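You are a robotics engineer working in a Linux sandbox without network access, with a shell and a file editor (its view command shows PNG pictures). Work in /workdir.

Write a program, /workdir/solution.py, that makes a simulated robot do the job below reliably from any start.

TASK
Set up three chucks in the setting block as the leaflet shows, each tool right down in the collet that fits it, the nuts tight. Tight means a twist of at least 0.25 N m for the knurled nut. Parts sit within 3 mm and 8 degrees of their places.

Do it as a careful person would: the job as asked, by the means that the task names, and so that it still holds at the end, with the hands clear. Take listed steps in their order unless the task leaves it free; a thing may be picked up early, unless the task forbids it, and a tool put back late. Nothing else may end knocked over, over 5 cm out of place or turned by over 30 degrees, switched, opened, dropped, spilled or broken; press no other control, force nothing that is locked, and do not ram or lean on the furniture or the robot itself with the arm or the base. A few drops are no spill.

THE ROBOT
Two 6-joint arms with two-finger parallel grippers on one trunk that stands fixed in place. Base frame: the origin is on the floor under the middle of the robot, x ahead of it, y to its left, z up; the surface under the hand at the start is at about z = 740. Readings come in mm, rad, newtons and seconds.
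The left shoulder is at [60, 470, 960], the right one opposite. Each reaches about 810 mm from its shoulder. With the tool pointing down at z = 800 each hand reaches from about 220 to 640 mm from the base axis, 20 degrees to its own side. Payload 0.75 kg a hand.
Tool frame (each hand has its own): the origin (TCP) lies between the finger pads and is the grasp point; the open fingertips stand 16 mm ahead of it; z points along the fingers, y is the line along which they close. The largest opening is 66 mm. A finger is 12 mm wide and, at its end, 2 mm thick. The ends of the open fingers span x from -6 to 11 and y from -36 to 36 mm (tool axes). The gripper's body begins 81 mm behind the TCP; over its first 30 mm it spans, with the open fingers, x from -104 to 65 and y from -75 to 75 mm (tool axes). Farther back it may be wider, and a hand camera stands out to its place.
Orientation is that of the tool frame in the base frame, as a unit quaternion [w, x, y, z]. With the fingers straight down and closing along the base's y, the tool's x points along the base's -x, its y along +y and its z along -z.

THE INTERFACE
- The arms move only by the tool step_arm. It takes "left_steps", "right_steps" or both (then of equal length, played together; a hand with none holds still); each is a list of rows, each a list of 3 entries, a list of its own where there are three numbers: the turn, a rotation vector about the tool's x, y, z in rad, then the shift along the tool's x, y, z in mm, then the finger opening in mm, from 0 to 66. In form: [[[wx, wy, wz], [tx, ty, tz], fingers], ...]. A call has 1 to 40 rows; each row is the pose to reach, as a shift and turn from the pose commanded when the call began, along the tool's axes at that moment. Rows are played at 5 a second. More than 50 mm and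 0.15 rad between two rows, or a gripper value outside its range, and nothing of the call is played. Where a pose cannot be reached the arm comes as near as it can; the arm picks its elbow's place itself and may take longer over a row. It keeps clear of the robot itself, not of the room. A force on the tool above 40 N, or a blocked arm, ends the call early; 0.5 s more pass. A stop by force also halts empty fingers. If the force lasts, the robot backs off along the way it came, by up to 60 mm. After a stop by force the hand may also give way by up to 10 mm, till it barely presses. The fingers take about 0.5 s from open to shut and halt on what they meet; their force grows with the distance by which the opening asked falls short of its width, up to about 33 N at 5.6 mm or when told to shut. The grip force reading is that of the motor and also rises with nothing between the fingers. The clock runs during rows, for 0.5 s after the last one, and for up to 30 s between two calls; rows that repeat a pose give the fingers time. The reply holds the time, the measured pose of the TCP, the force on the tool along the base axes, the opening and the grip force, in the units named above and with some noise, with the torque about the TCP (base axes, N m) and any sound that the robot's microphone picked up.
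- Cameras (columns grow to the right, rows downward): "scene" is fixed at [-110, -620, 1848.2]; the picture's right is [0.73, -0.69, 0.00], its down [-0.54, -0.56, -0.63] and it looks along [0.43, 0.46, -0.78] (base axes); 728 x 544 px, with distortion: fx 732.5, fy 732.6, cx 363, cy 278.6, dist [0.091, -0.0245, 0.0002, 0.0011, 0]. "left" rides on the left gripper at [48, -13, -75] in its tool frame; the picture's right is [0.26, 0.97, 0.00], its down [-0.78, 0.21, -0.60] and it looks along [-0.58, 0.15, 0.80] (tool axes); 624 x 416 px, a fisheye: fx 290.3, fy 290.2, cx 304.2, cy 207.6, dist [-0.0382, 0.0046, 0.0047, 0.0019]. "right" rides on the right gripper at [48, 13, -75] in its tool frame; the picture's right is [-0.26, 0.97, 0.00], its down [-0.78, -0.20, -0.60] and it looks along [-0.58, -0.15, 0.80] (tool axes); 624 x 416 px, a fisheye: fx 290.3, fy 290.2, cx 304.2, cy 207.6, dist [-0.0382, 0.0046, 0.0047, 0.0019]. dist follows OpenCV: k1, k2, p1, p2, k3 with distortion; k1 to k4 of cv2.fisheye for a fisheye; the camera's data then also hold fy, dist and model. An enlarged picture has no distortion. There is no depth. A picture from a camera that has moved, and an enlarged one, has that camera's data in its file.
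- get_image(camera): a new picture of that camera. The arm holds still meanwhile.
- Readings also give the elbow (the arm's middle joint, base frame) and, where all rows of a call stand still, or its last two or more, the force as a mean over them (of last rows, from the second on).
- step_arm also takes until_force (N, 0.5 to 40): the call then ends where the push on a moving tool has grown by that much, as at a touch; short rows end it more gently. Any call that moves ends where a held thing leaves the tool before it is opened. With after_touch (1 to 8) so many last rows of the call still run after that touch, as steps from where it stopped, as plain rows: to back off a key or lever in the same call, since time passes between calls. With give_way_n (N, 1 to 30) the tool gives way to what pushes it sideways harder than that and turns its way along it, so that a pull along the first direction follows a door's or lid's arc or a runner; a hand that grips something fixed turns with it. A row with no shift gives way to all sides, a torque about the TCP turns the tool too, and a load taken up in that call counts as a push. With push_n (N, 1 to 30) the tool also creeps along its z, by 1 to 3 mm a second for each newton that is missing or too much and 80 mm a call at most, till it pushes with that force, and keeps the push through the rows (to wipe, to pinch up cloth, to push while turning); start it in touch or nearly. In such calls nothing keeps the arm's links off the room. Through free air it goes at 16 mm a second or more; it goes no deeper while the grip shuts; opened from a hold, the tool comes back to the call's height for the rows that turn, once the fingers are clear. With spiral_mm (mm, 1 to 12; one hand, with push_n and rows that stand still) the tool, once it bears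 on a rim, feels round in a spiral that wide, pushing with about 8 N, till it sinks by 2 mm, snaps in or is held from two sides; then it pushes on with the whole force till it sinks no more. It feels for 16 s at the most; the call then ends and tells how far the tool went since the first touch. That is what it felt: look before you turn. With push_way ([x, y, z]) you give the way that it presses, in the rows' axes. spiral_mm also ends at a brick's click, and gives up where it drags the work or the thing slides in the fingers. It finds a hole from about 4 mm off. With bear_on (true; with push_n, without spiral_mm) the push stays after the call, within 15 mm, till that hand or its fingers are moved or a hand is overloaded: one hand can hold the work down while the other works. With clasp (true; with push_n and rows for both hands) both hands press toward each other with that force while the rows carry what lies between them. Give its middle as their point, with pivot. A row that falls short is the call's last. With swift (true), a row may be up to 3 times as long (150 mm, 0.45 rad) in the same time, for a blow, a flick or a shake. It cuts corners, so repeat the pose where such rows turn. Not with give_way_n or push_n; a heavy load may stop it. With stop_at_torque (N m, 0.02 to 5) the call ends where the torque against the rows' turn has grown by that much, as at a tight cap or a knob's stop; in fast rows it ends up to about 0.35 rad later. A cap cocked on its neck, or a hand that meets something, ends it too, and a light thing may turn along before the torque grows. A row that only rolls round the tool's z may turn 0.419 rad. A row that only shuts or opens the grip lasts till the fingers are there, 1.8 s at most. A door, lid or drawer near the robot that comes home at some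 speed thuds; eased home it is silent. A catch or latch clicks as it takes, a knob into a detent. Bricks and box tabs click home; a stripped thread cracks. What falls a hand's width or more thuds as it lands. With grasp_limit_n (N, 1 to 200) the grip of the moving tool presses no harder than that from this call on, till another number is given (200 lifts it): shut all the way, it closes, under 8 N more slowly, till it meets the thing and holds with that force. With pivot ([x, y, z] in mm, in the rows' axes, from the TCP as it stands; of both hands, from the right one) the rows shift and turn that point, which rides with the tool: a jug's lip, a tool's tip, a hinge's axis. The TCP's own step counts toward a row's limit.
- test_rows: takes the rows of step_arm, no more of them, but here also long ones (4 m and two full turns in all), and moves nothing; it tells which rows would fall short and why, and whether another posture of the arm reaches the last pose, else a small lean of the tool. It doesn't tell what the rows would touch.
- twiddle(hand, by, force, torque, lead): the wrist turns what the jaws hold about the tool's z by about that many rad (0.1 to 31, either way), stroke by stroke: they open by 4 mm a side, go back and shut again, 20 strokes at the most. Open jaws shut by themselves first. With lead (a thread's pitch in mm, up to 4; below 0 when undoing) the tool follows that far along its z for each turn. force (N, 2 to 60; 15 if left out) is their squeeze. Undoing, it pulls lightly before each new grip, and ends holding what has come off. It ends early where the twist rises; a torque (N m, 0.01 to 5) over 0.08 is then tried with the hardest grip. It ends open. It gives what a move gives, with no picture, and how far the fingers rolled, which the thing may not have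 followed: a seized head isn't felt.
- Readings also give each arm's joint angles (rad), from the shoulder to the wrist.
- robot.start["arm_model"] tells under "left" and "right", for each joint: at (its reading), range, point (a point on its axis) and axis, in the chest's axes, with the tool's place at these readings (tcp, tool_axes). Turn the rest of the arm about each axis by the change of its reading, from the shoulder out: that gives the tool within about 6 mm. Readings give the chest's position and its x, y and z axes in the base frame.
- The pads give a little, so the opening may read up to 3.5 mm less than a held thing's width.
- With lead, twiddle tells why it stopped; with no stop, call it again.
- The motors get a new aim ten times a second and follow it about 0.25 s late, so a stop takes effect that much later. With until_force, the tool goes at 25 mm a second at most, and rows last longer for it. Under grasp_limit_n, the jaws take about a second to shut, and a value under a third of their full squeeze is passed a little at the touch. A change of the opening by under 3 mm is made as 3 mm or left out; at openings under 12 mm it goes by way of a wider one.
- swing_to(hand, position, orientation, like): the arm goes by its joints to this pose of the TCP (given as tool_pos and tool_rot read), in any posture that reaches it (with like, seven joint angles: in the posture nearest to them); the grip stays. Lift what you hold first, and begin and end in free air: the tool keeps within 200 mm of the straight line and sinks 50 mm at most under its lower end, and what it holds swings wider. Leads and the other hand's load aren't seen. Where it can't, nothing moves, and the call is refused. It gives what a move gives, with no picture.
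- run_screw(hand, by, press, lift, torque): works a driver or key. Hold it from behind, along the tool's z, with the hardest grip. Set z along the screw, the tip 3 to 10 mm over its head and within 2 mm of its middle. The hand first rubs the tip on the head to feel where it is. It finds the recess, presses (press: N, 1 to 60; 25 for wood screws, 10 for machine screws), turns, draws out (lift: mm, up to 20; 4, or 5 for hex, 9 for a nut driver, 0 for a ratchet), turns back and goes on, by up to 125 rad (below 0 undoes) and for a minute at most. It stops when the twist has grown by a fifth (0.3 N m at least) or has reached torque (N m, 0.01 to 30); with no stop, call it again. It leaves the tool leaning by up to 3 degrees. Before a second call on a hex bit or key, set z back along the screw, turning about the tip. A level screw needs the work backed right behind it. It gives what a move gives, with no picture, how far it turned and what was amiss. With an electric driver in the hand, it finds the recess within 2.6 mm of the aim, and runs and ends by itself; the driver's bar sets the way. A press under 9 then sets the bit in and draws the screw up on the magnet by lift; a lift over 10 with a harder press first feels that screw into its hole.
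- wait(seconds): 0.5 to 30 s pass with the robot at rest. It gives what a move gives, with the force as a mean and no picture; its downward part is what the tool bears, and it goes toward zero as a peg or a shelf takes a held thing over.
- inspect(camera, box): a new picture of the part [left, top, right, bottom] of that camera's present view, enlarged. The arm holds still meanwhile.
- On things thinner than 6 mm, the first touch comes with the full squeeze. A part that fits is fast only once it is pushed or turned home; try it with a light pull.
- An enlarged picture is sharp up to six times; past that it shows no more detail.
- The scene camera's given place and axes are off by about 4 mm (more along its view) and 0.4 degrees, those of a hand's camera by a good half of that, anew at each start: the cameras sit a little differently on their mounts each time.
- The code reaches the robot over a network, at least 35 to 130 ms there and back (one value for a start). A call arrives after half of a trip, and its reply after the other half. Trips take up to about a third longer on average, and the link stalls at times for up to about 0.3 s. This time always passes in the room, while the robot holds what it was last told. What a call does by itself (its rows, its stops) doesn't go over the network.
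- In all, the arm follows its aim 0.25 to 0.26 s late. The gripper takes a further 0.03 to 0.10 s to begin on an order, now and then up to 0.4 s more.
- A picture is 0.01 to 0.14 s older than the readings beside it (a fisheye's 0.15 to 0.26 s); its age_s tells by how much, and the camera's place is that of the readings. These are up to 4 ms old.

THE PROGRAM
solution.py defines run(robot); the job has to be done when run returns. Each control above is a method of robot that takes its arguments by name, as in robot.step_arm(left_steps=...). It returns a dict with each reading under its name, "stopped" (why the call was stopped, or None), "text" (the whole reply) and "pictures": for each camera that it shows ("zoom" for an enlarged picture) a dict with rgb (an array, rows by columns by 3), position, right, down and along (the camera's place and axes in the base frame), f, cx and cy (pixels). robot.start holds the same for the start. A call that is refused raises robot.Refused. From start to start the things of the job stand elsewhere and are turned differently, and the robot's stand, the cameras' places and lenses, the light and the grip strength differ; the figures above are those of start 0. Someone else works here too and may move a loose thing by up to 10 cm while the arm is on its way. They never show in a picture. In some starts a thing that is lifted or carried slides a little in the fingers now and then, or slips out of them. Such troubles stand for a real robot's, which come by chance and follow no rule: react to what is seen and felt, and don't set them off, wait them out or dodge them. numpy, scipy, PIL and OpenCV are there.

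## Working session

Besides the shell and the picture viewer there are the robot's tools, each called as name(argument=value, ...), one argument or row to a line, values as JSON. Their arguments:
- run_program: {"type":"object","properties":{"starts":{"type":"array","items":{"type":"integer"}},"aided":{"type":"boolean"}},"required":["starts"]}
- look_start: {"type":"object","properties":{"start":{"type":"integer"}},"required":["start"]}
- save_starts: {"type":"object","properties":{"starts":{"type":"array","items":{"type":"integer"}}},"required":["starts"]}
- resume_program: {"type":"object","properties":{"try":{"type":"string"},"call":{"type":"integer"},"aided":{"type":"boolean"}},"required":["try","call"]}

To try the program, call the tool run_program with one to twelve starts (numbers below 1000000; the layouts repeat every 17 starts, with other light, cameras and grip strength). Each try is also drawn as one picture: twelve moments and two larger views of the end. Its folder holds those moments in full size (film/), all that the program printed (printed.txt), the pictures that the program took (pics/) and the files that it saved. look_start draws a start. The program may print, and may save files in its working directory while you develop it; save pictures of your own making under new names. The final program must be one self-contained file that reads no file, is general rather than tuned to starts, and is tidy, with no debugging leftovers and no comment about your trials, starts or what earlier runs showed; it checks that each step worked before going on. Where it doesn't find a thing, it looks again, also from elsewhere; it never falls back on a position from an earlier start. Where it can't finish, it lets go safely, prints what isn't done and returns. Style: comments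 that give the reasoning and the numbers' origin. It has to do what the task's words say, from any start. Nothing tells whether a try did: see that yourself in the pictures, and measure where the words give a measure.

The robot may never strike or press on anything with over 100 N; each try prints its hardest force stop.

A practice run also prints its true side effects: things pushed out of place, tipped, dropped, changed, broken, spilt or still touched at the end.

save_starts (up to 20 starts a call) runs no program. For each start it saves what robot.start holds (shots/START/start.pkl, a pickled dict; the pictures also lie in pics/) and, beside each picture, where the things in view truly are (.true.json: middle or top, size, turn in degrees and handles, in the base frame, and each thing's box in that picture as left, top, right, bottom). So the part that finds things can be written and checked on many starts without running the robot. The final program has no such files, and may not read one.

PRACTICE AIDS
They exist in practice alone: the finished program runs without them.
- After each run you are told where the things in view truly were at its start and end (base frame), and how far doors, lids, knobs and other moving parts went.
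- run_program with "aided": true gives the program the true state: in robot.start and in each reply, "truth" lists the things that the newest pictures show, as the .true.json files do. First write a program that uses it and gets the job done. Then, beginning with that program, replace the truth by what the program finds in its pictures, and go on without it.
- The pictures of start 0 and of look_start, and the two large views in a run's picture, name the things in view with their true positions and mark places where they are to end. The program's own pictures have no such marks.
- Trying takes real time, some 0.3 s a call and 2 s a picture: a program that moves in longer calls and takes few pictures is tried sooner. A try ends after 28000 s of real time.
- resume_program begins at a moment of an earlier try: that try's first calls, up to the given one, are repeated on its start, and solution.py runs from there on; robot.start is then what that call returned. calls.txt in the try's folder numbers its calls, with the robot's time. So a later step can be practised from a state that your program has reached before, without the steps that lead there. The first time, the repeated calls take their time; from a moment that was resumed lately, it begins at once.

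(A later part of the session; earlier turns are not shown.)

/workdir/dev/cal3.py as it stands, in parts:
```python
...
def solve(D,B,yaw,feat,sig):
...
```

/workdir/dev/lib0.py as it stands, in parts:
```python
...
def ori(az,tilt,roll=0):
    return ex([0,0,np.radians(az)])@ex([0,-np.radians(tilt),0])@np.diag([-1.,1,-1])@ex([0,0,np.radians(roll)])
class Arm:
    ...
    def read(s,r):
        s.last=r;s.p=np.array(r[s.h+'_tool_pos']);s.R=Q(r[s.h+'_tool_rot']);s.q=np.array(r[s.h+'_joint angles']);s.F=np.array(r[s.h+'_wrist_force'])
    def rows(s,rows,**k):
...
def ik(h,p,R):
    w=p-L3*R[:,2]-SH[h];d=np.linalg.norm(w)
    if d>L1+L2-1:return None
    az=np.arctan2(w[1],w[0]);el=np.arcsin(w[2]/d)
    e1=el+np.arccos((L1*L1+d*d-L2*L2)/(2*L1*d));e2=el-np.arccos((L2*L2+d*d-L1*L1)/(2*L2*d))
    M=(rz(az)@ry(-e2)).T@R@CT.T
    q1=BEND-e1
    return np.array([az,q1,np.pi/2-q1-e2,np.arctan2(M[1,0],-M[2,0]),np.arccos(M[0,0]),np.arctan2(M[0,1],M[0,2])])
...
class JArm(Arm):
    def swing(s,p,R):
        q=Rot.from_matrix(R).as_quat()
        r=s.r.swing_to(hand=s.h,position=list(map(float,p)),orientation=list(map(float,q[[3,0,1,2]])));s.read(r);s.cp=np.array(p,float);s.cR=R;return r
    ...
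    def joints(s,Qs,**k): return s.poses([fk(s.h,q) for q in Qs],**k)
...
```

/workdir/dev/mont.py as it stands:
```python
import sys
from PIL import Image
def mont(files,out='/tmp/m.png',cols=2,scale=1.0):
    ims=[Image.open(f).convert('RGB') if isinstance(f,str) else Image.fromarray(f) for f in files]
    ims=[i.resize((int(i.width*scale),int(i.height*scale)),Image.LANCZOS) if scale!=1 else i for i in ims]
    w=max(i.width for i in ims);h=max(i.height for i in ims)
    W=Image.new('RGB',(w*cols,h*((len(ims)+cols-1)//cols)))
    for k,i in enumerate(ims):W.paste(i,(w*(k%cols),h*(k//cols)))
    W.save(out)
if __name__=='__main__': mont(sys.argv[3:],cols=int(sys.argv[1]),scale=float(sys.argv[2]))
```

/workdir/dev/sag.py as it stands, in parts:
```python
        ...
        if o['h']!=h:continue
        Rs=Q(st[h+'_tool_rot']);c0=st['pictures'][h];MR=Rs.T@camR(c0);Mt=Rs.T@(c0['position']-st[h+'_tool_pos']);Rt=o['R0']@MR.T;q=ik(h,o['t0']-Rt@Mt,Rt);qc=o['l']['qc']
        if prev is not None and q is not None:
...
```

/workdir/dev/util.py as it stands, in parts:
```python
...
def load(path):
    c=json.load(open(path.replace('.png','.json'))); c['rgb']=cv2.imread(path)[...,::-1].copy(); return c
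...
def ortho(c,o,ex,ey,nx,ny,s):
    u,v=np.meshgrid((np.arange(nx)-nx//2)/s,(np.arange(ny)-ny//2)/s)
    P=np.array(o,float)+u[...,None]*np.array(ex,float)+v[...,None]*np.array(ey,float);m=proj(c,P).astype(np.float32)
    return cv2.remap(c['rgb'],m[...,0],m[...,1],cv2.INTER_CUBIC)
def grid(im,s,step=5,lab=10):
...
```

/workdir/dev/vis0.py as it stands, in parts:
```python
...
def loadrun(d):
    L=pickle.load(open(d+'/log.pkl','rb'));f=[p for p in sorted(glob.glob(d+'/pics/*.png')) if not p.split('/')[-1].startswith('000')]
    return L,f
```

```bash
cd /workdir
python3 - <<'E'
import json,glob,numpy as np
ours=('chuck body','small collet','medium collet','large collet','knurled nut')
for s in range(17):
    T={}
    for f in glob.glob(f'shots/{s}/pics/*.true.json'):
        for t in json.load(open(f))['things']:T[(t['name'],tuple(t['centre']))]=t
    T=list(T.values());P=[t for t in T if t['name'] in ours]
    o=[]
    for t in T:
        if t['name'] in ours or t['name'] in('reamer','edge finder','test bar'):continue
        a=np.radians(t['yaw']);R=np.array([[np.cos(a),np.sin(a)],[-np.sin(a),np.cos(a)]])
        d=[np.linalg.norm(np.maximum(np.abs(R@(np.array(p['centre'][:2])-t['centre'][:2]))-np.array(t['size'][:2])/2,0))-p['size'][0]/2 for p in P]
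        k=int(np.argmin(d))
        if d[k]<130:o.append('%s %s y%d d=%d(%s)'%(t['name'],[int(v) for v in t['centre'][:2]],t['yaw'],d[k],P[k]['name'][-4:]))
    dm=min(np.hypot(*(np.array(a['centre'][:2])-b['centre'][:2]))-a['size'][0]/2-b['size'][0]/2 for i,a in enumerate(P) for b in P[:i])
    print(s,len(P),'gap %d'%dm,'; '.join(o))
E
python3 dev/mont.py 4 0.62 $(for s in 1 3 4 5 7 8 9 10 11 12 14 15; do echo shots/$s/pics/000_scene.png; done)
```

```text
0 9 gap 26 locking pin [350, 266] y-90 d=82(llet); chuck block [479, 100] y-83 d=-6(body); tool block [498, -332] y-99 d=80( nut); pin rest [350, 255] y-90 d=85(llet)
1 9 gap 27 locking pin [450, 266] y-90 d=62(body); pin rest [450, 255] y-90 d=50(body); tool block [507, -313] y-115 d=38( nut); chuck block [575, 82] y-90 d=20(llet)
2 9 gap 38 locking pin [400, 366] y-90 d=66(body); pin rest [400, 355] y-90 d=57(body); chuck block [525, 182] y-90 d=32(llet)
3 9 gap 23 chuck block [525, 232] y-90 d=58(llet); tool block [504, -170] y-59 d=61( nut)
4 9 gap 48 locking pin [350, 366] y-90 d=76(llet); chuck block [475, 182] y-90 d=20(llet); pin rest [350, 355] y-90 d=69(llet); tool block [453, -229] y-60 d=47( nut)
5 9 gap 39 locking pin [350, 166] y-90 d=42(llet); pin rest [350, 155] y-90 d=33(llet); chuck block [481, -26] y-81 d=-6(body)
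6 9 gap 44 locking pin [400, 316] y-90 d=19(body); pin rest [400, 305] y-90 d=22(body); chuck block [549, 166] y-91 d=41(body)
7 9 gap 37 locking pin [400, 316] y-90 d=65(body); pin rest [400, 305] y-90 d=56(body); chuck block [525, 132] y-90 d=-3(body)
8 9 gap 39 chuck block [525, 132] y-90 d=67(body); locking pin [400, 316] y-90 d=72(llet); pin rest [400, 305] y-90 d=61(llet)
9 9 gap 40 locking pin [400, 216] y-90 d=52(body); pin rest [400, 205] y-90 d=48(body); chuck block [503, 55] y-96 d=-8(body)
10 9 gap 17 locking pin [400, 216] y-90 d=49(llet); pin rest [400, 205] y-90 d=49(llet); chuck block [525, 32] y-90 d=11(body)
11 9 gap 35 locking pin [400, 216] y-90 d=86(body); chuck block [525, 32] y-90 d=10(body); pin rest [400, 205] y-90 d=76(body); tool block [540, -354] y-104 d=33(body)
12 9 gap 47 locking pin [400, 266] y-90 d=52(llet); pin rest [400, 255] y-90 d=54(llet); tool block [533, -259] y-88 d=80( nut); chuck block [551, 73] y-89 d=-5(body)
13 9 gap 27 locking pin [400, 366] y-90 d=101(body); pin rest [400, 355] y-90 d=102(body); chuck block [525, 182] y-90 d=21(llet)
14 9 gap 34 chuck block [475, 82] y-90 d=18(body); tool block [517, -300] y-77 d=117(body)
15 9 gap 42 locking pin [400, 216] y-90 d=92(body); pin rest [400, 205] y-90 d=85(body); chuck block [525, 32] y-90 d=7(body)
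16 9 gap 30 locking pin [450, 266] y-90 d=40(body); pin rest [450, 255] y-90 d=43(body)
```

View /tmp/m.png

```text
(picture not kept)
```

```bash
cd /workdir; nproc; for d in runs/008_start13 runs/008_start6 runs/010_start13 runs/011_start13; do echo $d; ls -l --time-style=full-iso $d $d/pics | awk '{print $7}' | grep : | sort | sed -n '1p;$p' | cut -c1-8 | tr '\n' ' '; echo; ls $d; done; ps aux | head -20
```

```text
2
runs/008_start13
00:00:00 06:27:18 
calls.txt
film
film.png
log.pkl
pics
poses.pkl
printed.txt
solution.py
runs/008_start6
00:00:00 06:27:30 
calls.txt
film
film.png
log.pkl
pics
poses.pkl
printed.txt
solution.py
runs/010_start13
00:00:00 06:39:18 
calls.txt
film
film.png
out.txt
pics
printed.txt
solution.py
runs/011_start13
00:00:00 06:41:21 
calls.txt
film
film.png
out.txt
pics
printed.txt
solution.py
USER       PID %CPU %MEM    VSZ   RSS TTY      STAT START   TIME COMMAND
root         1  0.3  0.3  65080 12852 ?        S<Ll 06:01   0:10 /process_api --firecracker-init --addr 0.0.0.0:2024 --max-ws-buffer-size 32768 --block-local-connections --log-vsock-port 5002 --control-vsock-port 5001 --listen-vsock-port 2024 --tcp-readiness-only --auth-required
root         2  0.0  0.0      0     0 ?        S    06:01   0:00 [kthreadd]
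root         3  0.0  0.0      0     0 ?        S    06:01   0:00 [pool_workqueue_release]
root         4  0.0  0.0      0     0 ?        I<   06:01   0:00 [kworker/R-rcu_gp]
root         5  0.0  0.0      0     0 ?        I<   06:01   0:00 [kworker/R-sync_wq]
root         6  0.0  0.0      0     0 ?        I<   06:01   0:00 [kworker/R-kvfree_rcu_reclaim]
root         7  0.0  0.0      0     0 ?        I<   06:01   0:00 [kworker/R-slub_flushwq]
root         8  0.0  0.0      0     0 ?        I<   06:01   0:00 [kworker/R-netns]
root        10  0.0  0.0      0     0 ?        I<   06:01   0:00 [kworker/0:0H-kblockd]
root        13  0.0  0.0      0     0 ?        I<   06:01   0:00 [kworker/R-mm_percpu_wq]
root        14  0.0  0.0      0     0 ?        S    06:01   0:00 [ksoftirqd/0]
root        15  0.0  0.0      0     0 ?        I    06:01   0:00 [rcu_preempt]
root        16  0.0  0.0      0     0 ?        S    06:01   0:00 [rcu_exp_par_gp_kthread_worker/0]
root        17  0.0  0.0      0     0 ?        S    06:01   0:00 [rcu_exp_gp_kthread_worker]
root        18  0.0  0.0      0     0 ?        S    06:01   0:00 [migration/0]
root        19  0.0  0.0      0     0 ?        I<   06:01   0:00 [kworker/R-vmap_drain]
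root        20  0.0  0.0      0     0 ?        I<   06:01   0:00 [kworker/R-vmap_drain_helpers]
root        21  0.0  0.0      0     0 ?        S    06:01   0:00 [cpuhp/0]
root        22  0.0  0.0      0     0 ?        S    06:01   0:00 [cpuhp/1]
```

```bash
cd /workdir; python3 dev/mont.py 3 1 shots/2/pics/000_right.png shots/2/pics/000_left.png runs/008_start13/pics/029_left.png runs/008_start13/pics/010_zoom.png runs/008_start13/pics/014_zoom.png runs/008_start13/pics/019_zoom.png
```

```text
(no output)
```

View /tmp/m.png

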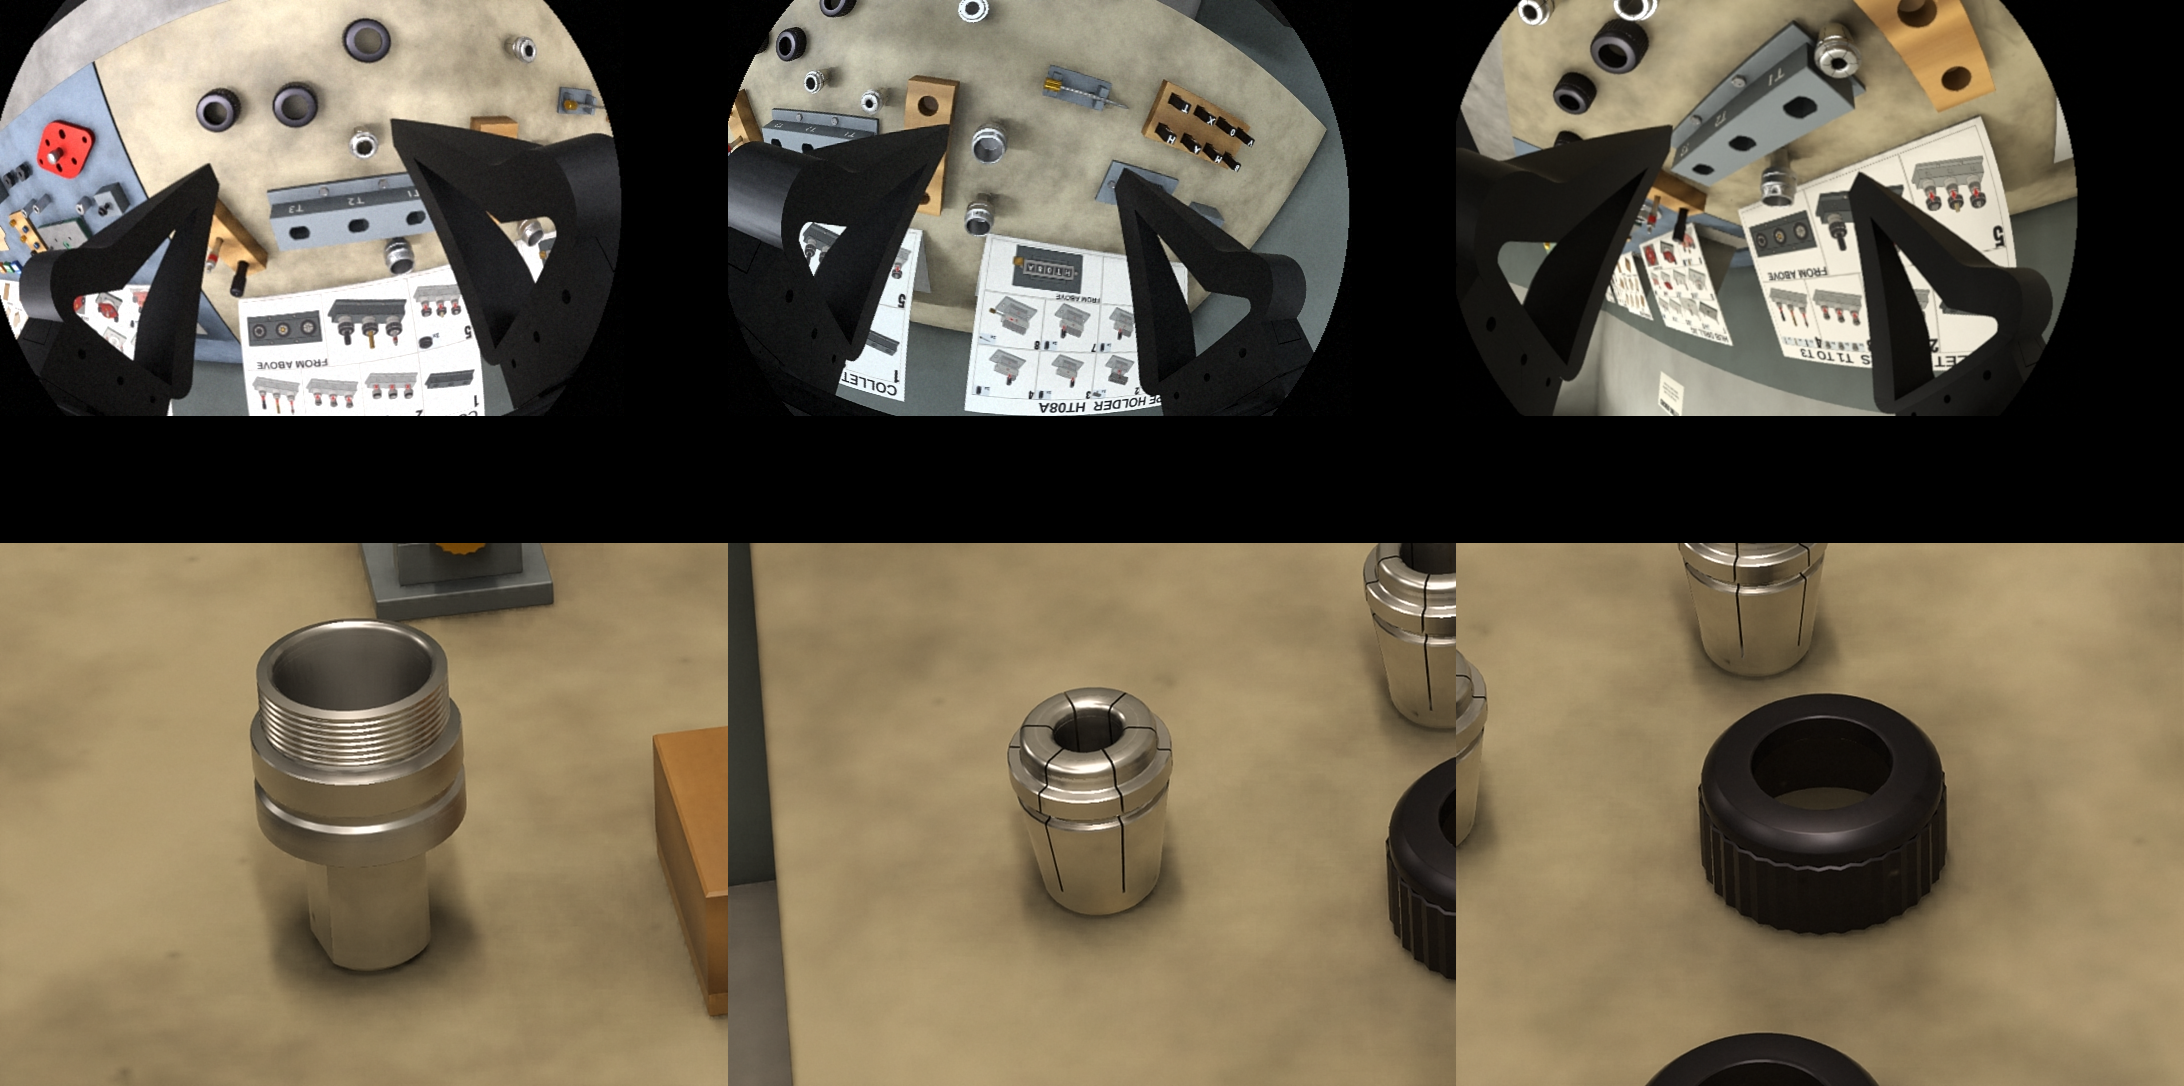

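```bash
cd /workdir; cat dev/lib0.py > solution.py; cat >> solution.py <<'E'
def run(robot):
    f=open('out.txt','w');t0=time.time()
    a=JArm(robot,'right')
    a.swing(np.array([540,-60,900.]),ori(10,40))
    q0=ik(a.h,a.cp,a.cR);print(q0,file=f);p0=a.cp.copy()
    band=np.array([5,11,9,6,5,10])*1e-3
    def trial(name,mask,back,prof,n=10):
        P=[];E=[]
        for i in range(n):
            d=np.zeros(6);d[:3]=np.array([.3,-.2,.4])*i*1e-3
            q=q0+d;b=np.array(mask)*(2*band+back)
            a.joints([q-b*s for s in prof])
            P.append(a.p-a.cp);E.append(a.qr-q)
        P=np.array(P)[1:];E=np.array(E)[1:]*1e3
        print(name,'pos',P.mean(0),np.round(P.std(0)*10),'joints',E.mean(0),E.std(0),'t',a.last['clock'],round(time.time()-t0),file=f)
    for mask in ([1,1,1,0,0,0],[1,1,1,1,1,1],[0,0,0,1,1,1]):
        trial('fast %s'%mask,mask,.008,[1,1,0,0])
        trial('ramp %s'%mask,mask,.008,[1,1,.4,.2,.1,0,0])
        trial('slow %s'%mask,mask,.008,[1,1,.4,.3,.22,.15,.1,.06,.03,.01,0,0])
        trial('long %s'%mask,mask,.03,[1,1,.6,.3,.1,0,0])
        trial('dith %s'%mask,mask,.0,[.8,.8,-.7,-.7,.6,.6,-.5,-.5,.4,.4,-.3,-.3,.2,.2,0,0])
    print(time.time(),t0,file=f)
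E
```

```text
(no output)
```

run_program(
  starts=[13,4],
)

```text
start 13: the program crashed; ended at 66 s after 32 calls; force stops 0; side effects: none; picture: runs/012_start13/film.png
truly, at the start (base frame, mm): chuck body middle [363.0, 193.0, 773.0], turned -77.0 degrees; small collet middle [525.0, 115.0, 760.0], turned -9.0 degrees; edge finder middle [538.0, -233.0, 790.0], turned -102.0 degrees; chuck body middle [570.0, 275.0, 773.0], turned 43.0 degrees; medium collet middle [315.0, 21.0, 760.0], turned 101.0 degrees; reamer middle [484.0, -221.0, 794.0], turned -102.0 degrees; chuck body middle [616.0, -40.0, 773.0], turned 153.0 degrees; large collet middle [393.0, 64.0, 760.0], turned 2.0 degrees; test bar middle [592.0, -244.0, 788.0], turned -102.0 degrees; knurled nut middle [395.0, -4.0, 752.0], turned -82.0 degrees; knurled nut middle [366.0, -98.0, 752.0], turned -113.0 degrees; knurled nut middle [374.0, -230.0, 752.0], turned 89.0 degrees; locking pin middle [400.0, 366.0, 764.0], turned -90.0 degrees; pin rest middle [400.0, 355.0, 752.0], turned -90.0 degrees; chuck block middle [525.0, 182.0, 755.0], turned -90.0 degrees; letter t type middle [367.0, 481.0, 767.0], turned -90.0 degrees
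truly, at the end (base frame, mm): chuck body middle [363.0, 193.0, 773.0], turned -77.0 degrees; small collet middle [525.0, 115.0, 760.0], turned -9.0 degrees; edge finder middle [538.0, -233.0, 790.0], turned -102.0 degrees; chuck body middle [570.0, 275.0, 773.0], turned 43.0 degrees; medium collet middle [315.0, 21.0, 760.0], turned 101.0 degrees; reamer middle [484.0, -221.0, 794.0], turned -102.0 degrees; chuck body middle [616.0, -40.0, 773.0], turned 153.0 degrees; large collet middle [393.0, 64.0, 760.0], turned 2.0 degrees; test bar middle [592.0, -244.0, 788.0], turned -102.0 degrees; knurled nut middle [395.0, -4.0, 752.0], turned -82.0 degrees; knurled nut middle [366.0, -98.0, 752.0], turned -113.0 degrees; knurled nut middle [374.0, -230.0, 752.0], turned 89.0 degrees; tool block middle [538.0, -233.0, 757.0], turned -102.0 degrees; leaflet middle [783.0, -19.0, 873.0], turned -89.0 degrees; locking pin middle [400.0, 366.0, 764.0], turned -90.0 degrees; chuck block middle [525.0, 182.0, 755.0], turned -90.0 degrees
Traceback (most recent call last):
  File "solution.py", line 123, in run
    trial('long %s'%mask,mask,.03,[1,1,.6,.3,.1,0,0])
    ~~~~~^^^^^^^^^^^^^^^^^^^^^^^^^^^^^^^^^^^^^^^^^^^^
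  File "solution.py", line 115, in trial
    a.joints([q-b*s for s in prof])
    ~~~~~~~~^^^^^^^^^^^^^^^^^^^^^^^
  File "solution.py", line 87, in joints
    def joints(s,Qs,**k): return s.poses([fk(s.h,q) for q in Qs],**k)
                                 ~~~~~~~^^^^^^^^^^^^^^^^^^^^^^^^^^^^^
  File "solution.py", line 85, in poses
    r=s.rows([[list(map(float,rv(s.cR.T@R))),list(map(float,s.cR.T@(p-s.cp))),s.gap] for p,R in P],**k)
  File "solution.py", line 16, in rows
    t=time.time();r=s.r.step_arm(**{s.h+'_steps':rows},**k);s.read(r);s.dt=time.time()-t
                    ~~~~~~~~~~~~^^^^^^^^^^^^^^^^^^^^^^^^^^^
Refused: row 1 steps farther than a row can; nothing moved

start 4: the program crashed; ended at 65 s after 32 calls; force stops 0; side effects: none; picture: runs/012_start4/film.png
truly, at the start (base frame, mm): chuck body middle [499.0, 304.0, 773.0], turned -114.0 degrees; small collet middle [339.0, 172.0, 760.0], turned -15.0 degrees; edge finder middle [453.0, -229.0, 790.0], turned -60.0 degrees; chuck body middle [386.0, 87.0, 773.0], turned 53.0 degrees; medium collet middle [425.0, 249.0, 760.0], turned -2.0 degrees; reamer middle [405.0, -256.0, 794.0], turned -60.0 degrees; chuck body middle [388.0, -18.0, 773.0], turned 83.0 degrees; large collet middle [282.0, 78.0, 760.0], turned 83.0 degrees; test bar middle [501.0, -201.0, 788.0], turned -60.0 degrees; knurled nut middle [278.0, -15.0, 752.0], turned -94.0 degrees; knurled nut middle [375.0, -112.0, 752.0], turned -66.0 degrees; knurled nut middle [302.0, -230.0, 752.0], turned -94.0 degrees; locking pin middle [350.0, 366.0, 764.0], turned -90.0 degrees; chuck block middle [475.0, 182.0, 755.0], turned -90.0 degrees; pin rest middle [350.0, 355.0, 752.0], turned -90.0 degrees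; tool block middle [453.0, -229.0, 757.0], turned -60.0 degrees
truly, at the end (base frame, mm): chuck body middle [499.0, 304.0, 773.0], turned -114.0 degrees; small collet middle [339.0, 172.0, 760.0], turned -15.0 degrees; edge finder middle [453.0, -229.0, 790.0], turned -60.0 degrees; chuck body middle [386.0, 87.0, 773.0], turned 53.0 degrees; medium collet middle [425.0, 249.0, 760.0], turned -2.0 degrees; reamer middle [405.0, -256.0, 794.0], turned -60.0 degrees; chuck body middle [388.0, -18.0, 773.0], turned 83.0 degrees; large collet middle [282.0, 78.0, 760.0], turned 83.0 degrees; test bar middle [501.0, -201.0, 788.0], turned -60.0 degrees; knurled nut middle [278.0, -15.0, 752.0], turned -94.0 degrees; knurled nut middle [375.0, -112.0, 752.0], turned -66.0 degrees; knurled nut middle [302.0, -230.0, 752.0], turned -94.0 degrees; leaflet middle [718.0, 1.0, 873.0], turned -89.0 degrees; tool block middle [453.0, -229.0, 757.0], turned -60.0 degrees; chuck block middle [475.0, 182.0, 755.0], turned -90.0 degrees; locking pin middle [350.0, 366.0, 764.0], turned -90.0 degrees
Traceback (most recent call last):
  File "solution.py", line 123, in run
    trial('long %s'%mask,mask,.03,[1,1,.6,.3,.1,0,0])
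    ~~~~~^^^^^^^^^^^^^^^^^^^^^^^^^^^^^^^^^^^^^^^^^^^^
  File "solution.py", line 115, in trial
    a.joints([q-b*s for s in prof])
    ~~~~~~~~^^^^^^^^^^^^^^^^^^^^^^^
  File "solution.py", line 87, in joints
    def joints(s,Qs,**k): return s.poses([fk(s.h,q) for q in Qs],**k)
                                 ~~~~~~~^^^^^^^^^^^^^^^^^^^^^^^^^^^^^
  File "solution.py", line 85, in poses
    r=s.rows([[list(map(float,rv(s.cR.T@R))),list(map(float,s.cR.T@(p-s.cp))),s.gap] for p,R in P],**k)
  File "solution.py", line 16, in rows
    t=time.time();r=s.r.step_arm(**{s.h+'_steps':rows},**k);s.read(r);s.dt=time.time()-t
                    ~~~~~~~~~~~~^^^^^^^^^^^^^^^^^^^^^^^^^^^
Refused: row 1 steps farther than a row can; nothing moved
```

```bash
cd /workdir; cat runs/012_start*/out.txt | sed 's/  */ /g' | cut -c1-170
```

```text
[ 0.8 0.7 1.2 -0.6 0.8 1. ]
fast [1, 1, 1, 0, 0, 0] pos [ 0.3 -4.2 -8.8] [11. 8. 8.] joints [-5.1 8.4 9.2 1.6 -2.6 -0.5] [2.2 2.9 5.6 3.5 3.3 3.5] t 15.7 7
ramp [1, 1, 1, 0, 0, 0] pos [ 1. -3.9 -8.1] [5. 6. 6.] joints [-6. 10.5 3.1 3.8 1.3 -3.4] [1. 1.1 3.8 2.8 2.9 3.6] t 35.6 15
slow [1, 1, 1, 0, 0, 0] pos [ 1. -4.1 -7.9] [ 4. 6. 10.] joints [-6.1 9.7 2.8 6.8 1.9 -4.5] [0.8 1.2 2.2 2.3 2.6 1.6] t 65.4 28
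[ 0.8 0.7 1.2 -0.6 0.8 1. ]
fast [1, 1, 1, 0, 0, 0] pos [ 0.1 -3.2 -7.5] [15. 12. 12.] joints [-3.3 9.4 3.2 2.5 3. 0.1] [3.1 3.2 7.7 3.5 5. 5.4] t 15.7 7
ramp [1, 1, 1, 0, 0, 0] pos [ 0.8 -3.5 -7.7] [ 7. 7. 11.] joints [-4.6 11. 1.8 2. 2.6 -1.2] [1.7 2.4 4.4 2.3 4.9 3.6] t 35.5 15
slow [1, 1, 1, 0, 0, 0] pos [ 1.1 -3.9 -7.8] [ 6. 5. 10.] joints [-5.9 10.8 2.3 3.8 1.9 -2.6] [1.2 1.4 4. 2. 3.6 2.4] t 65.3 28
```

```bash
mkdir -p /workdir/src; cd /workdir; cat > src/a_base.py <<'E'
"""Set up three collet chucks in the setting block, as the leaflet shows.

The order is the leaflet's: the bodies into the sockets T1 to T3, the collets
(small, medium, large), the tools (edge finder, reamer, test bar), then the
nuts over the tools, screwed tight.

Lengths are in mm, angles in rad, poses are 4 x 4 matrices in the base frame.
"""
import cv2
import numpy as np
from scipy.spatial.transform import Rotation

DEG = np.pi / 180
TABLE = 740.0
UP = np.array([0.0, 0.0, 1.0])


class Trouble(Exception):
    """A step did not work; the message says which."""


# ------------------------------------------------------------------ geometry

def length(v):
    return np.linalg.norm(v, axis=-1)


def unit(v):
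    return v / (length(v)[..., None] + 1e-12)


def wrapped(angle, period=2 * np.pi):
    return (angle + period / 2) % period - period / 2


def spin(axis, angle):
    """Rotation matrices about x, y or z (axis 0, 1, 2), for any array of angles."""
    angle = np.asarray(angle, float)
    i, j = (axis + 1) % 3, (axis + 2) % 3
    R = np.zeros(angle.shape + (3, 3))
    R[..., axis, axis] = 1
    R[..., i, i] = R[..., j, j] = np.cos(angle)
    R[..., j, i] = np.sin(angle)
    R[..., i, j] = -np.sin(angle)
    return R


def turn(vector):
    return cv2.Rodrigues(np.array(vector, float))[0]


def turn_of(R):
    return Rotation.from_matrix(R).as_rotvec()


def frame(R=np.eye(3), p=(0, 0, 0)):
    R, p = np.asarray(R, float), np.asarray(p, float)
    T = np.zeros(np.broadcast_shapes(R.shape[:-2], p.shape[:-1]) + (4, 4))
    T[..., :3, :3], T[..., :3, 3], T[..., 3, 3] = R, p, 1
    return T


def inverse(T):
    back = np.swapaxes(T[..., :3, :3], -1, -2)
    return frame(back, -(back @ T[..., :3, 3:])[..., 0])


def apply(T, points):
    return np.asarray(points, float) @ T[:3, :3].T + T[:3, 3]


def shifted(T, by):
    return frame(T[..., :3, :3], T[..., :3, 3] + by)


def motion(x, about):
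    """The rigid motion that turns by x[3:6] about a point and shifts by x[:3]."""
    R = turn(x[3:6])
    return frame(R, about + x[:3] - R @ about)


def standing(x, y, z=TABLE, yaw=0.0):
    return frame(spin(2, yaw), (x, y, z))


def yaw_of(T):
    return np.arctan2(T[1, 0], T[0, 0])


def lean_of(T):
    return np.arccos(np.clip(T[2, 2], -1, 1))


def hand_axes(heading, tilt):
    """Fingers raised by tilt from straight down toward heading; they close level."""
    return spin(2, heading) @ spin(1, -np.asarray(tilt)) @ np.diag([-1.0, 1.0, -1.0])


E
cat > src/c_arm.py <<'E'
# ----------------------------------------------------------------------- arm

# Link lengths and shoulders, worked out from robot.start["arm_model"].
UPPER_ARM, FOREARM, HAND = 305.85, 300.0, 199.8
UPPER_ARM_BEND = np.arctan2(300, 59.55)
SHOULDER = {"left": np.array([60.0, 470.0, 960.0]), "right": np.array([60.0, -470.0, 960.0])}
# The left arm counts some joints the other way round; the third reading is a dummy.
JOINT_SIGN = {"left": np.array([-1, 1, 1, -1, 1, -1]), "right": np.ones(6)}
FLANGE_TO_TOOL = np.array([[0.0, 0, 1], [0, 1, 0], [-1, 0, 0]])
# The joints' ranges, less room for offsets and sag. The elbow (straight at
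# 0.2) and the wrist's pitch (straight at 0) also stay off their singular places.
JOINT_LOW = np.array([-2.9, -1.7, 0.45, -2.9, 0.25, -2.9])
JOINT_HIGH = np.array([2.9, 1.17, 2.95, 2.9, 2.08, 2.9])
WIDE_OPEN = 66.0


def forward(side, q):
    """The tool's pose for joint angles q (any array of them)."""
    q = np.asarray(q, float)
    upper, fore = UPPER_ARM_BEND - q[..., 1], np.pi / 2 - q[..., 1] - q[..., 2]
    out = UPPER_ARM * np.cos(upper) + FOREARM * np.cos(fore)
    high = UPPER_ARM * np.sin(upper) + FOREARM * np.sin(fore)
    wrist = SHOULDER[side] + np.stack([out * np.cos(q[..., 0]), out * np.sin(q[..., 0]), high], -1)
    R = (spin(2, q[..., 0]) @ spin(1, -fore) @ spin(0, q[..., 3]) @ spin(1, q[..., 4])
         @ spin(0, q[..., 5]) @ FLANGE_TO_TOOL)
    return frame(R, wrist + HAND * R[..., :, 2])


def backward(side, T):
    """Joint angles (elbow up) for tool poses; out of reach, the elbow comes out straight."""
    R = T[..., :3, :3]
    w = T[..., :3, 3] - HAND * R[..., :, 2] - SHOULDER[side]
    d = length(w)
    waist, slope = np.arctan2(w[..., 1], w[..., 0]), np.arcsin(w[..., 2] / d)
    square = UPPER_ARM ** 2 - FOREARM ** 2
    upper = slope + np.arccos(np.clip((d * d + square) / (2 * UPPER_ARM * d), -1, 1))
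    fore = slope - np.arccos(np.clip((d * d - square) / (2 * FOREARM * d), -1, 1))
    M = np.swapaxes(spin(2, waist) @ spin(1, -fore), -1, -2) @ R @ FLANGE_TO_TOOL.T
    shoulder = UPPER_ARM_BEND - upper
    return np.stack([waist, shoulder, np.pi / 2 - shoulder - fore,
                     np.arctan2(M[..., 1, 0], -M[..., 2, 0]),
                     np.arccos(np.clip(M[..., 0, 0], -1, 1)),
                     np.arctan2(M[..., 0, 1], M[..., 0, 2])], -1)


def joint_room(q):
    """How far the tightest joint is inside its working range (below 0: outside)."""
    return np.minimum(q - JOINT_LOW, JOINT_HIGH - q).min(-1)


def difference(A, B):
    """Shift and turn (base axes) that lead from pose B to pose A."""
    return np.r_[A[:3, 3] - B[:3, 3], turn_of(A[:3, :3] @ B[:3, :3].T)]


def jacobian(side, q, point=(0, 0, 0)):
    """How a point given in the tool frame moves and turns with each joint."""
    T = forward(side, q + np.vstack([np.zeros(6), 1e-5 * np.eye(6)])) @ frame(p=point)
    D = T[1:, :3, :3] @ T[0, :3, :3].T
    return np.vstack([(T[1:, :3, 3] - T[0, :3, 3]).T, D[:, 2, 1], D[:, 0, 2], D[:, 1, 0]]) / 1e-5


def stated_camera(data):
    u, _, v = np.linalg.svd(np.array([data["right"], data["down"], data["along"]], float).T)
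    return frame(u @ v, data["position"])


class Arm:
    """One arm, steered by its joints.

    The readings differ from the truth by a fixed offset in each joint and by the
    camera's seat (self.error, found by calibrate). The joints also come to rest
    off their aim, by sag and by friction that trails the last movement. That lag
    is learned from every free move and added to the aim beforehand.
    """

    # Lag of each joint in mrad, per unit of: constant, own weight's lever (m),
    # load's moment (N m), direction. First guesses from the readings at rest.
    LAG = np.array([[0, 0, 0, -5], [0, 30, 9, -10], [0, 30, 12, -8],
                    [0, 0, 10, -3], [0, 0, 10, -3], [0, 0, 0, -4]]) * 1e-3
    LAG_DOUBT = np.array([[1, 0, 0, 2], [5, 15, 6, 4], [5, 20, 8, 4],
                          [2, 10, 10, 2], [2, 10, 10, 2], [2, 0, 0, 2]]) * 1e-3
    LAG_SCATTER = np.array([1.2, 1.6, 3, 3, 3, 3.5]) * 1e-3

    def __init__(self, robot, side):
        self.robot, self.side = robot, side
        self.error = np.zeros(12)
        self.lag = self.LAG.copy()
        self.lag_doubt = np.array([np.diag(d ** 2) for d in self.LAG_DOUBT])
        self.direction = np.zeros(6)
        self.opening = WIDE_OPEN
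        self.held = None
        self.take(robot.start)
        self.aim = self.read - self.expected_lag(self.read, self.direction)
        self.seat = inverse(forward(side, self.read)) @ stated_camera(robot.start["pictures"][side])

    def take(self, reply):
        """Keep a reply's readings. Pose and joints are each rounded; together they are finer."""
        side = self.side
        w, x, y, z = reply[side + "_tool_rot"]
        pose = frame(Rotation.from_quat([x, y, z, w]).as_matrix(), reply[side + "_tool_pos"])
        joints = np.array(reply[side + "_joint angles"])[[0, 1, 3, 4, 5, 6]] * JOINT_SIGN[side]
        self.read = self.joints_at(pose, joints, turn_doubt=6e-4, joint_doubt=6e-4)
        self.gap = reply[side + "_finger_gap"]
        self.force = np.array(reply[side + "_wrist_force"])
        self.torque = np.array(reply[side + "_ft_torque"])
        self.reply = reply

    def joints_at(self, pose, guess, turn_doubt, joint_doubt):
        weight = 1 / np.repeat([0.06, turn_doubt], 3)
        J = jacobian(self.side, guess) * weight[:, None]
        miss = difference(pose, forward(self.side, guess)) * weight
        return guess + np.linalg.solve(J.T @ J + np.eye(6) / joint_doubt ** 2, J.T @ miss)

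    @property
    def joints(self):
        return self.read + self.error[:6]

    @property
    def pose(self):
        return forward(self.side, self.joints)

    def camera(self, read, error=None):
        error = self.error if error is None else error
        return forward(self.side, read + error[:6]) @ self.seat @ motion(error[6:], np.zeros(3))

    def lag_terms(self, q, direction):
        weight = self.held.shape.weight if self.held else 0.0
        lever = -jacobian(self.side, q, (0, 0, -HAND))[2] / 1000
        load = -jacobian(self.side, q)[2] / 1000
        lever[3:] = load[3:]
        return np.stack([np.ones(6), lever, weight * load, direction], 1)

    def expected_lag(self, q, direction):
        return (self.lag * self.lag_terms(q, direction)).sum(1)

    def learn_lag(self, moved):
        terms = self.lag_terms(self.read, self.direction)
        for j in np.flatnonzero(moved):
            P, h = self.lag_doubt[j], terms[j]
            spread = h @ P @ h + self.LAG_SCATTER[j] ** 2
            surprise = self.read[j] - self.aim[j] - self.lag[j] @ h
            if surprise ** 2 < 16 * spread:
                self.lag[j] += P @ h / spread * surprise
                P -= np.outer(P @ h, P @ h) / spread
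                P[0, 0] += 0.4e-3 ** 2

    def play(self, aims, opening=None, **options):
        """Send joint aims as rows; returns why the robot stopped, or None."""
        if opening is not None:
            self.opening = float(np.clip(opening, 0, WIDE_OPEN))
        aims = self.within_row_limits(aims)
        for first in range(0, len(aims), 40):
            part = aims[first:first + 40]
            steps = inverse(forward(self.side, self.aim)) @ forward(self.side, part)
            rows = [[turn_of(T[:3, :3]).tolist(), T[:3, 3].tolist(), self.opening] for T in steps]
            self.take(self.robot.step_arm(**{self.side + "_steps": rows}, **options))
            if self.reply["stopped"]:
                self.direction = np.zeros(6)
                self.aim = self.read - self.expected_lag(self.read, self.direction)
                return self.reply["stopped"]
            self.aim = part[-1]
        return None

    def within_row_limits(self, aims):
        rows, last = [], self.aim
        for aim in aims:
            step = difference(forward(self.side, aim), forward(self.side, last))
            n = 1 + int(max(length(step[:3]) / 45, length(step[3:]) / 0.135))
            rows += [last + (aim - last) * (k + 1) / n for k in range(n)]
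            last = aim
        return np.array(rows)

    def follow(self, path, opening=None, free=True, rest=1, **options):
        """Go through true joint angles, one a row, and rest for some rows at the last."""
        aims, last, travel = [], self.joints, np.zeros(6)
        for q in path:
            # A joint counts as reversed once it has to go back by 1.5 mrad.
            moves = np.abs(q - last) > 1.5e-3
            way = np.where(moves, np.sign(q - last), self.direction)
            travel = np.where(way == self.direction, travel, 0) + np.where(moves, np.abs(q - last), 0)
            self.direction, last = way, np.where(moves, q, last)
            aims.append(q - self.error[:6] - self.expected_lag(q, way))
        stopped = self.play(aims + aims[-1:] * rest, opening, **options)
        if free and not stopped:
            self.learn_lag(travel > 8e-3)
        return stopped

    def swing(self, q):
        """Go to true joint angles by swing_to, which also makes the aim known again."""
        self.direction = np.sign(q - self.joints)
        aim = q - self.error[:6] - self.expected_lag(q, self.direction)
        T = forward(self.side, aim)
        x, y, z, w = Rotation.from_matrix(T[:3, :3]).as_quat()
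        like = np.insert(aim * JOINT_SIGN[self.side], 2, 0.0)
        self.take(self.robot.swing_to(hand=self.side, position=T[:3, 3].tolist(),
                                      orientation=[w, x, y, z], like=like.tolist()))
        self.aim = aim

    def grip(self, opening, rows=3, **options):
        return self.play([self.aim] * rows, opening, **options)

    def line(self, goal, start=None, step=4.0):
        """Joint angles along a straight line of the tool."""
        start = self.pose if start is None else start
        way = difference(goal, start)
        n = 1 + int(max(length(way[:3]) / step, length(way[3:]) / (step / 250)))
        poses = [motion(way * (k + 1) / n, start[:3, 3]) @ start for k in range(n)]
        return backward(self.side, np.array(poses))

    def glide(self, path, speed=150.0, **options):
        """Follow a path of joint angles at a speed (mm/s), easing in and out."""
        path = np.vstack([self.joints, path])
        T = forward(self.side, path)
        # A joint's turn counts like a shift at the hand's length.
        steps = np.maximum(length(np.diff(T[:, :3, 3], axis=0)),
                           np.abs(np.diff(path, axis=0)).max(1) * HAND) + 1e-9
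        along = np.r_[0, np.cumsum(steps)]
        n = 2 + int(along[-1] / (speed / 5))
        rates = np.minimum(np.minimum(np.arange(n) + 1, np.arange(n)[::-1] + 0.4), 2.5)
        marks = np.cumsum(rates) / rates.sum() * along[-1]
        return self.follow(np.stack([np.interp(marks, along, q) for q in path.T], 1), **options)


E
```

```text
(no output)
```

```bash
cd /workdir; cat > /tmp/t.py <<'E'
import sys;sys.path.insert(0,'dev')
from vis0 import *
d='runs/008_start13'
L,f=loadrun(d);f=f[1:];o=[]
for name in('edge finder','reamer','test bar'):
    i=[k for k,l in enumerate(L) if l['tag']==name][0];c=load(f[i]);t=L[i]['t'];eye=np.array(c['position']);mid=np.array(t['centre'])
    v=mid-eye;e=np.cross(v,[0,0,1]);e/=np.linalg.norm(e);print(name,np.degrees(np.arcsin(-v[2]/np.linalg.norm(v))),c['f']/np.linalg.norm(v))
    if 'bar' in name:c['rgb']=(255*(c['rgb']/255.)**.6).astype(np.uint8)
    o.append(grid(ortho(c,mid,e,[0,0,-1],56*8,130*8,8),8,10,10))
mont(o,cols=3)
E
python3 /tmp/t.py
```

```text
edge finder 47.69862741044577 5.009138605393518
reamer 48.25393104731729 4.977546486334232
test bar 46.718725521324515 4.9664586875874
```

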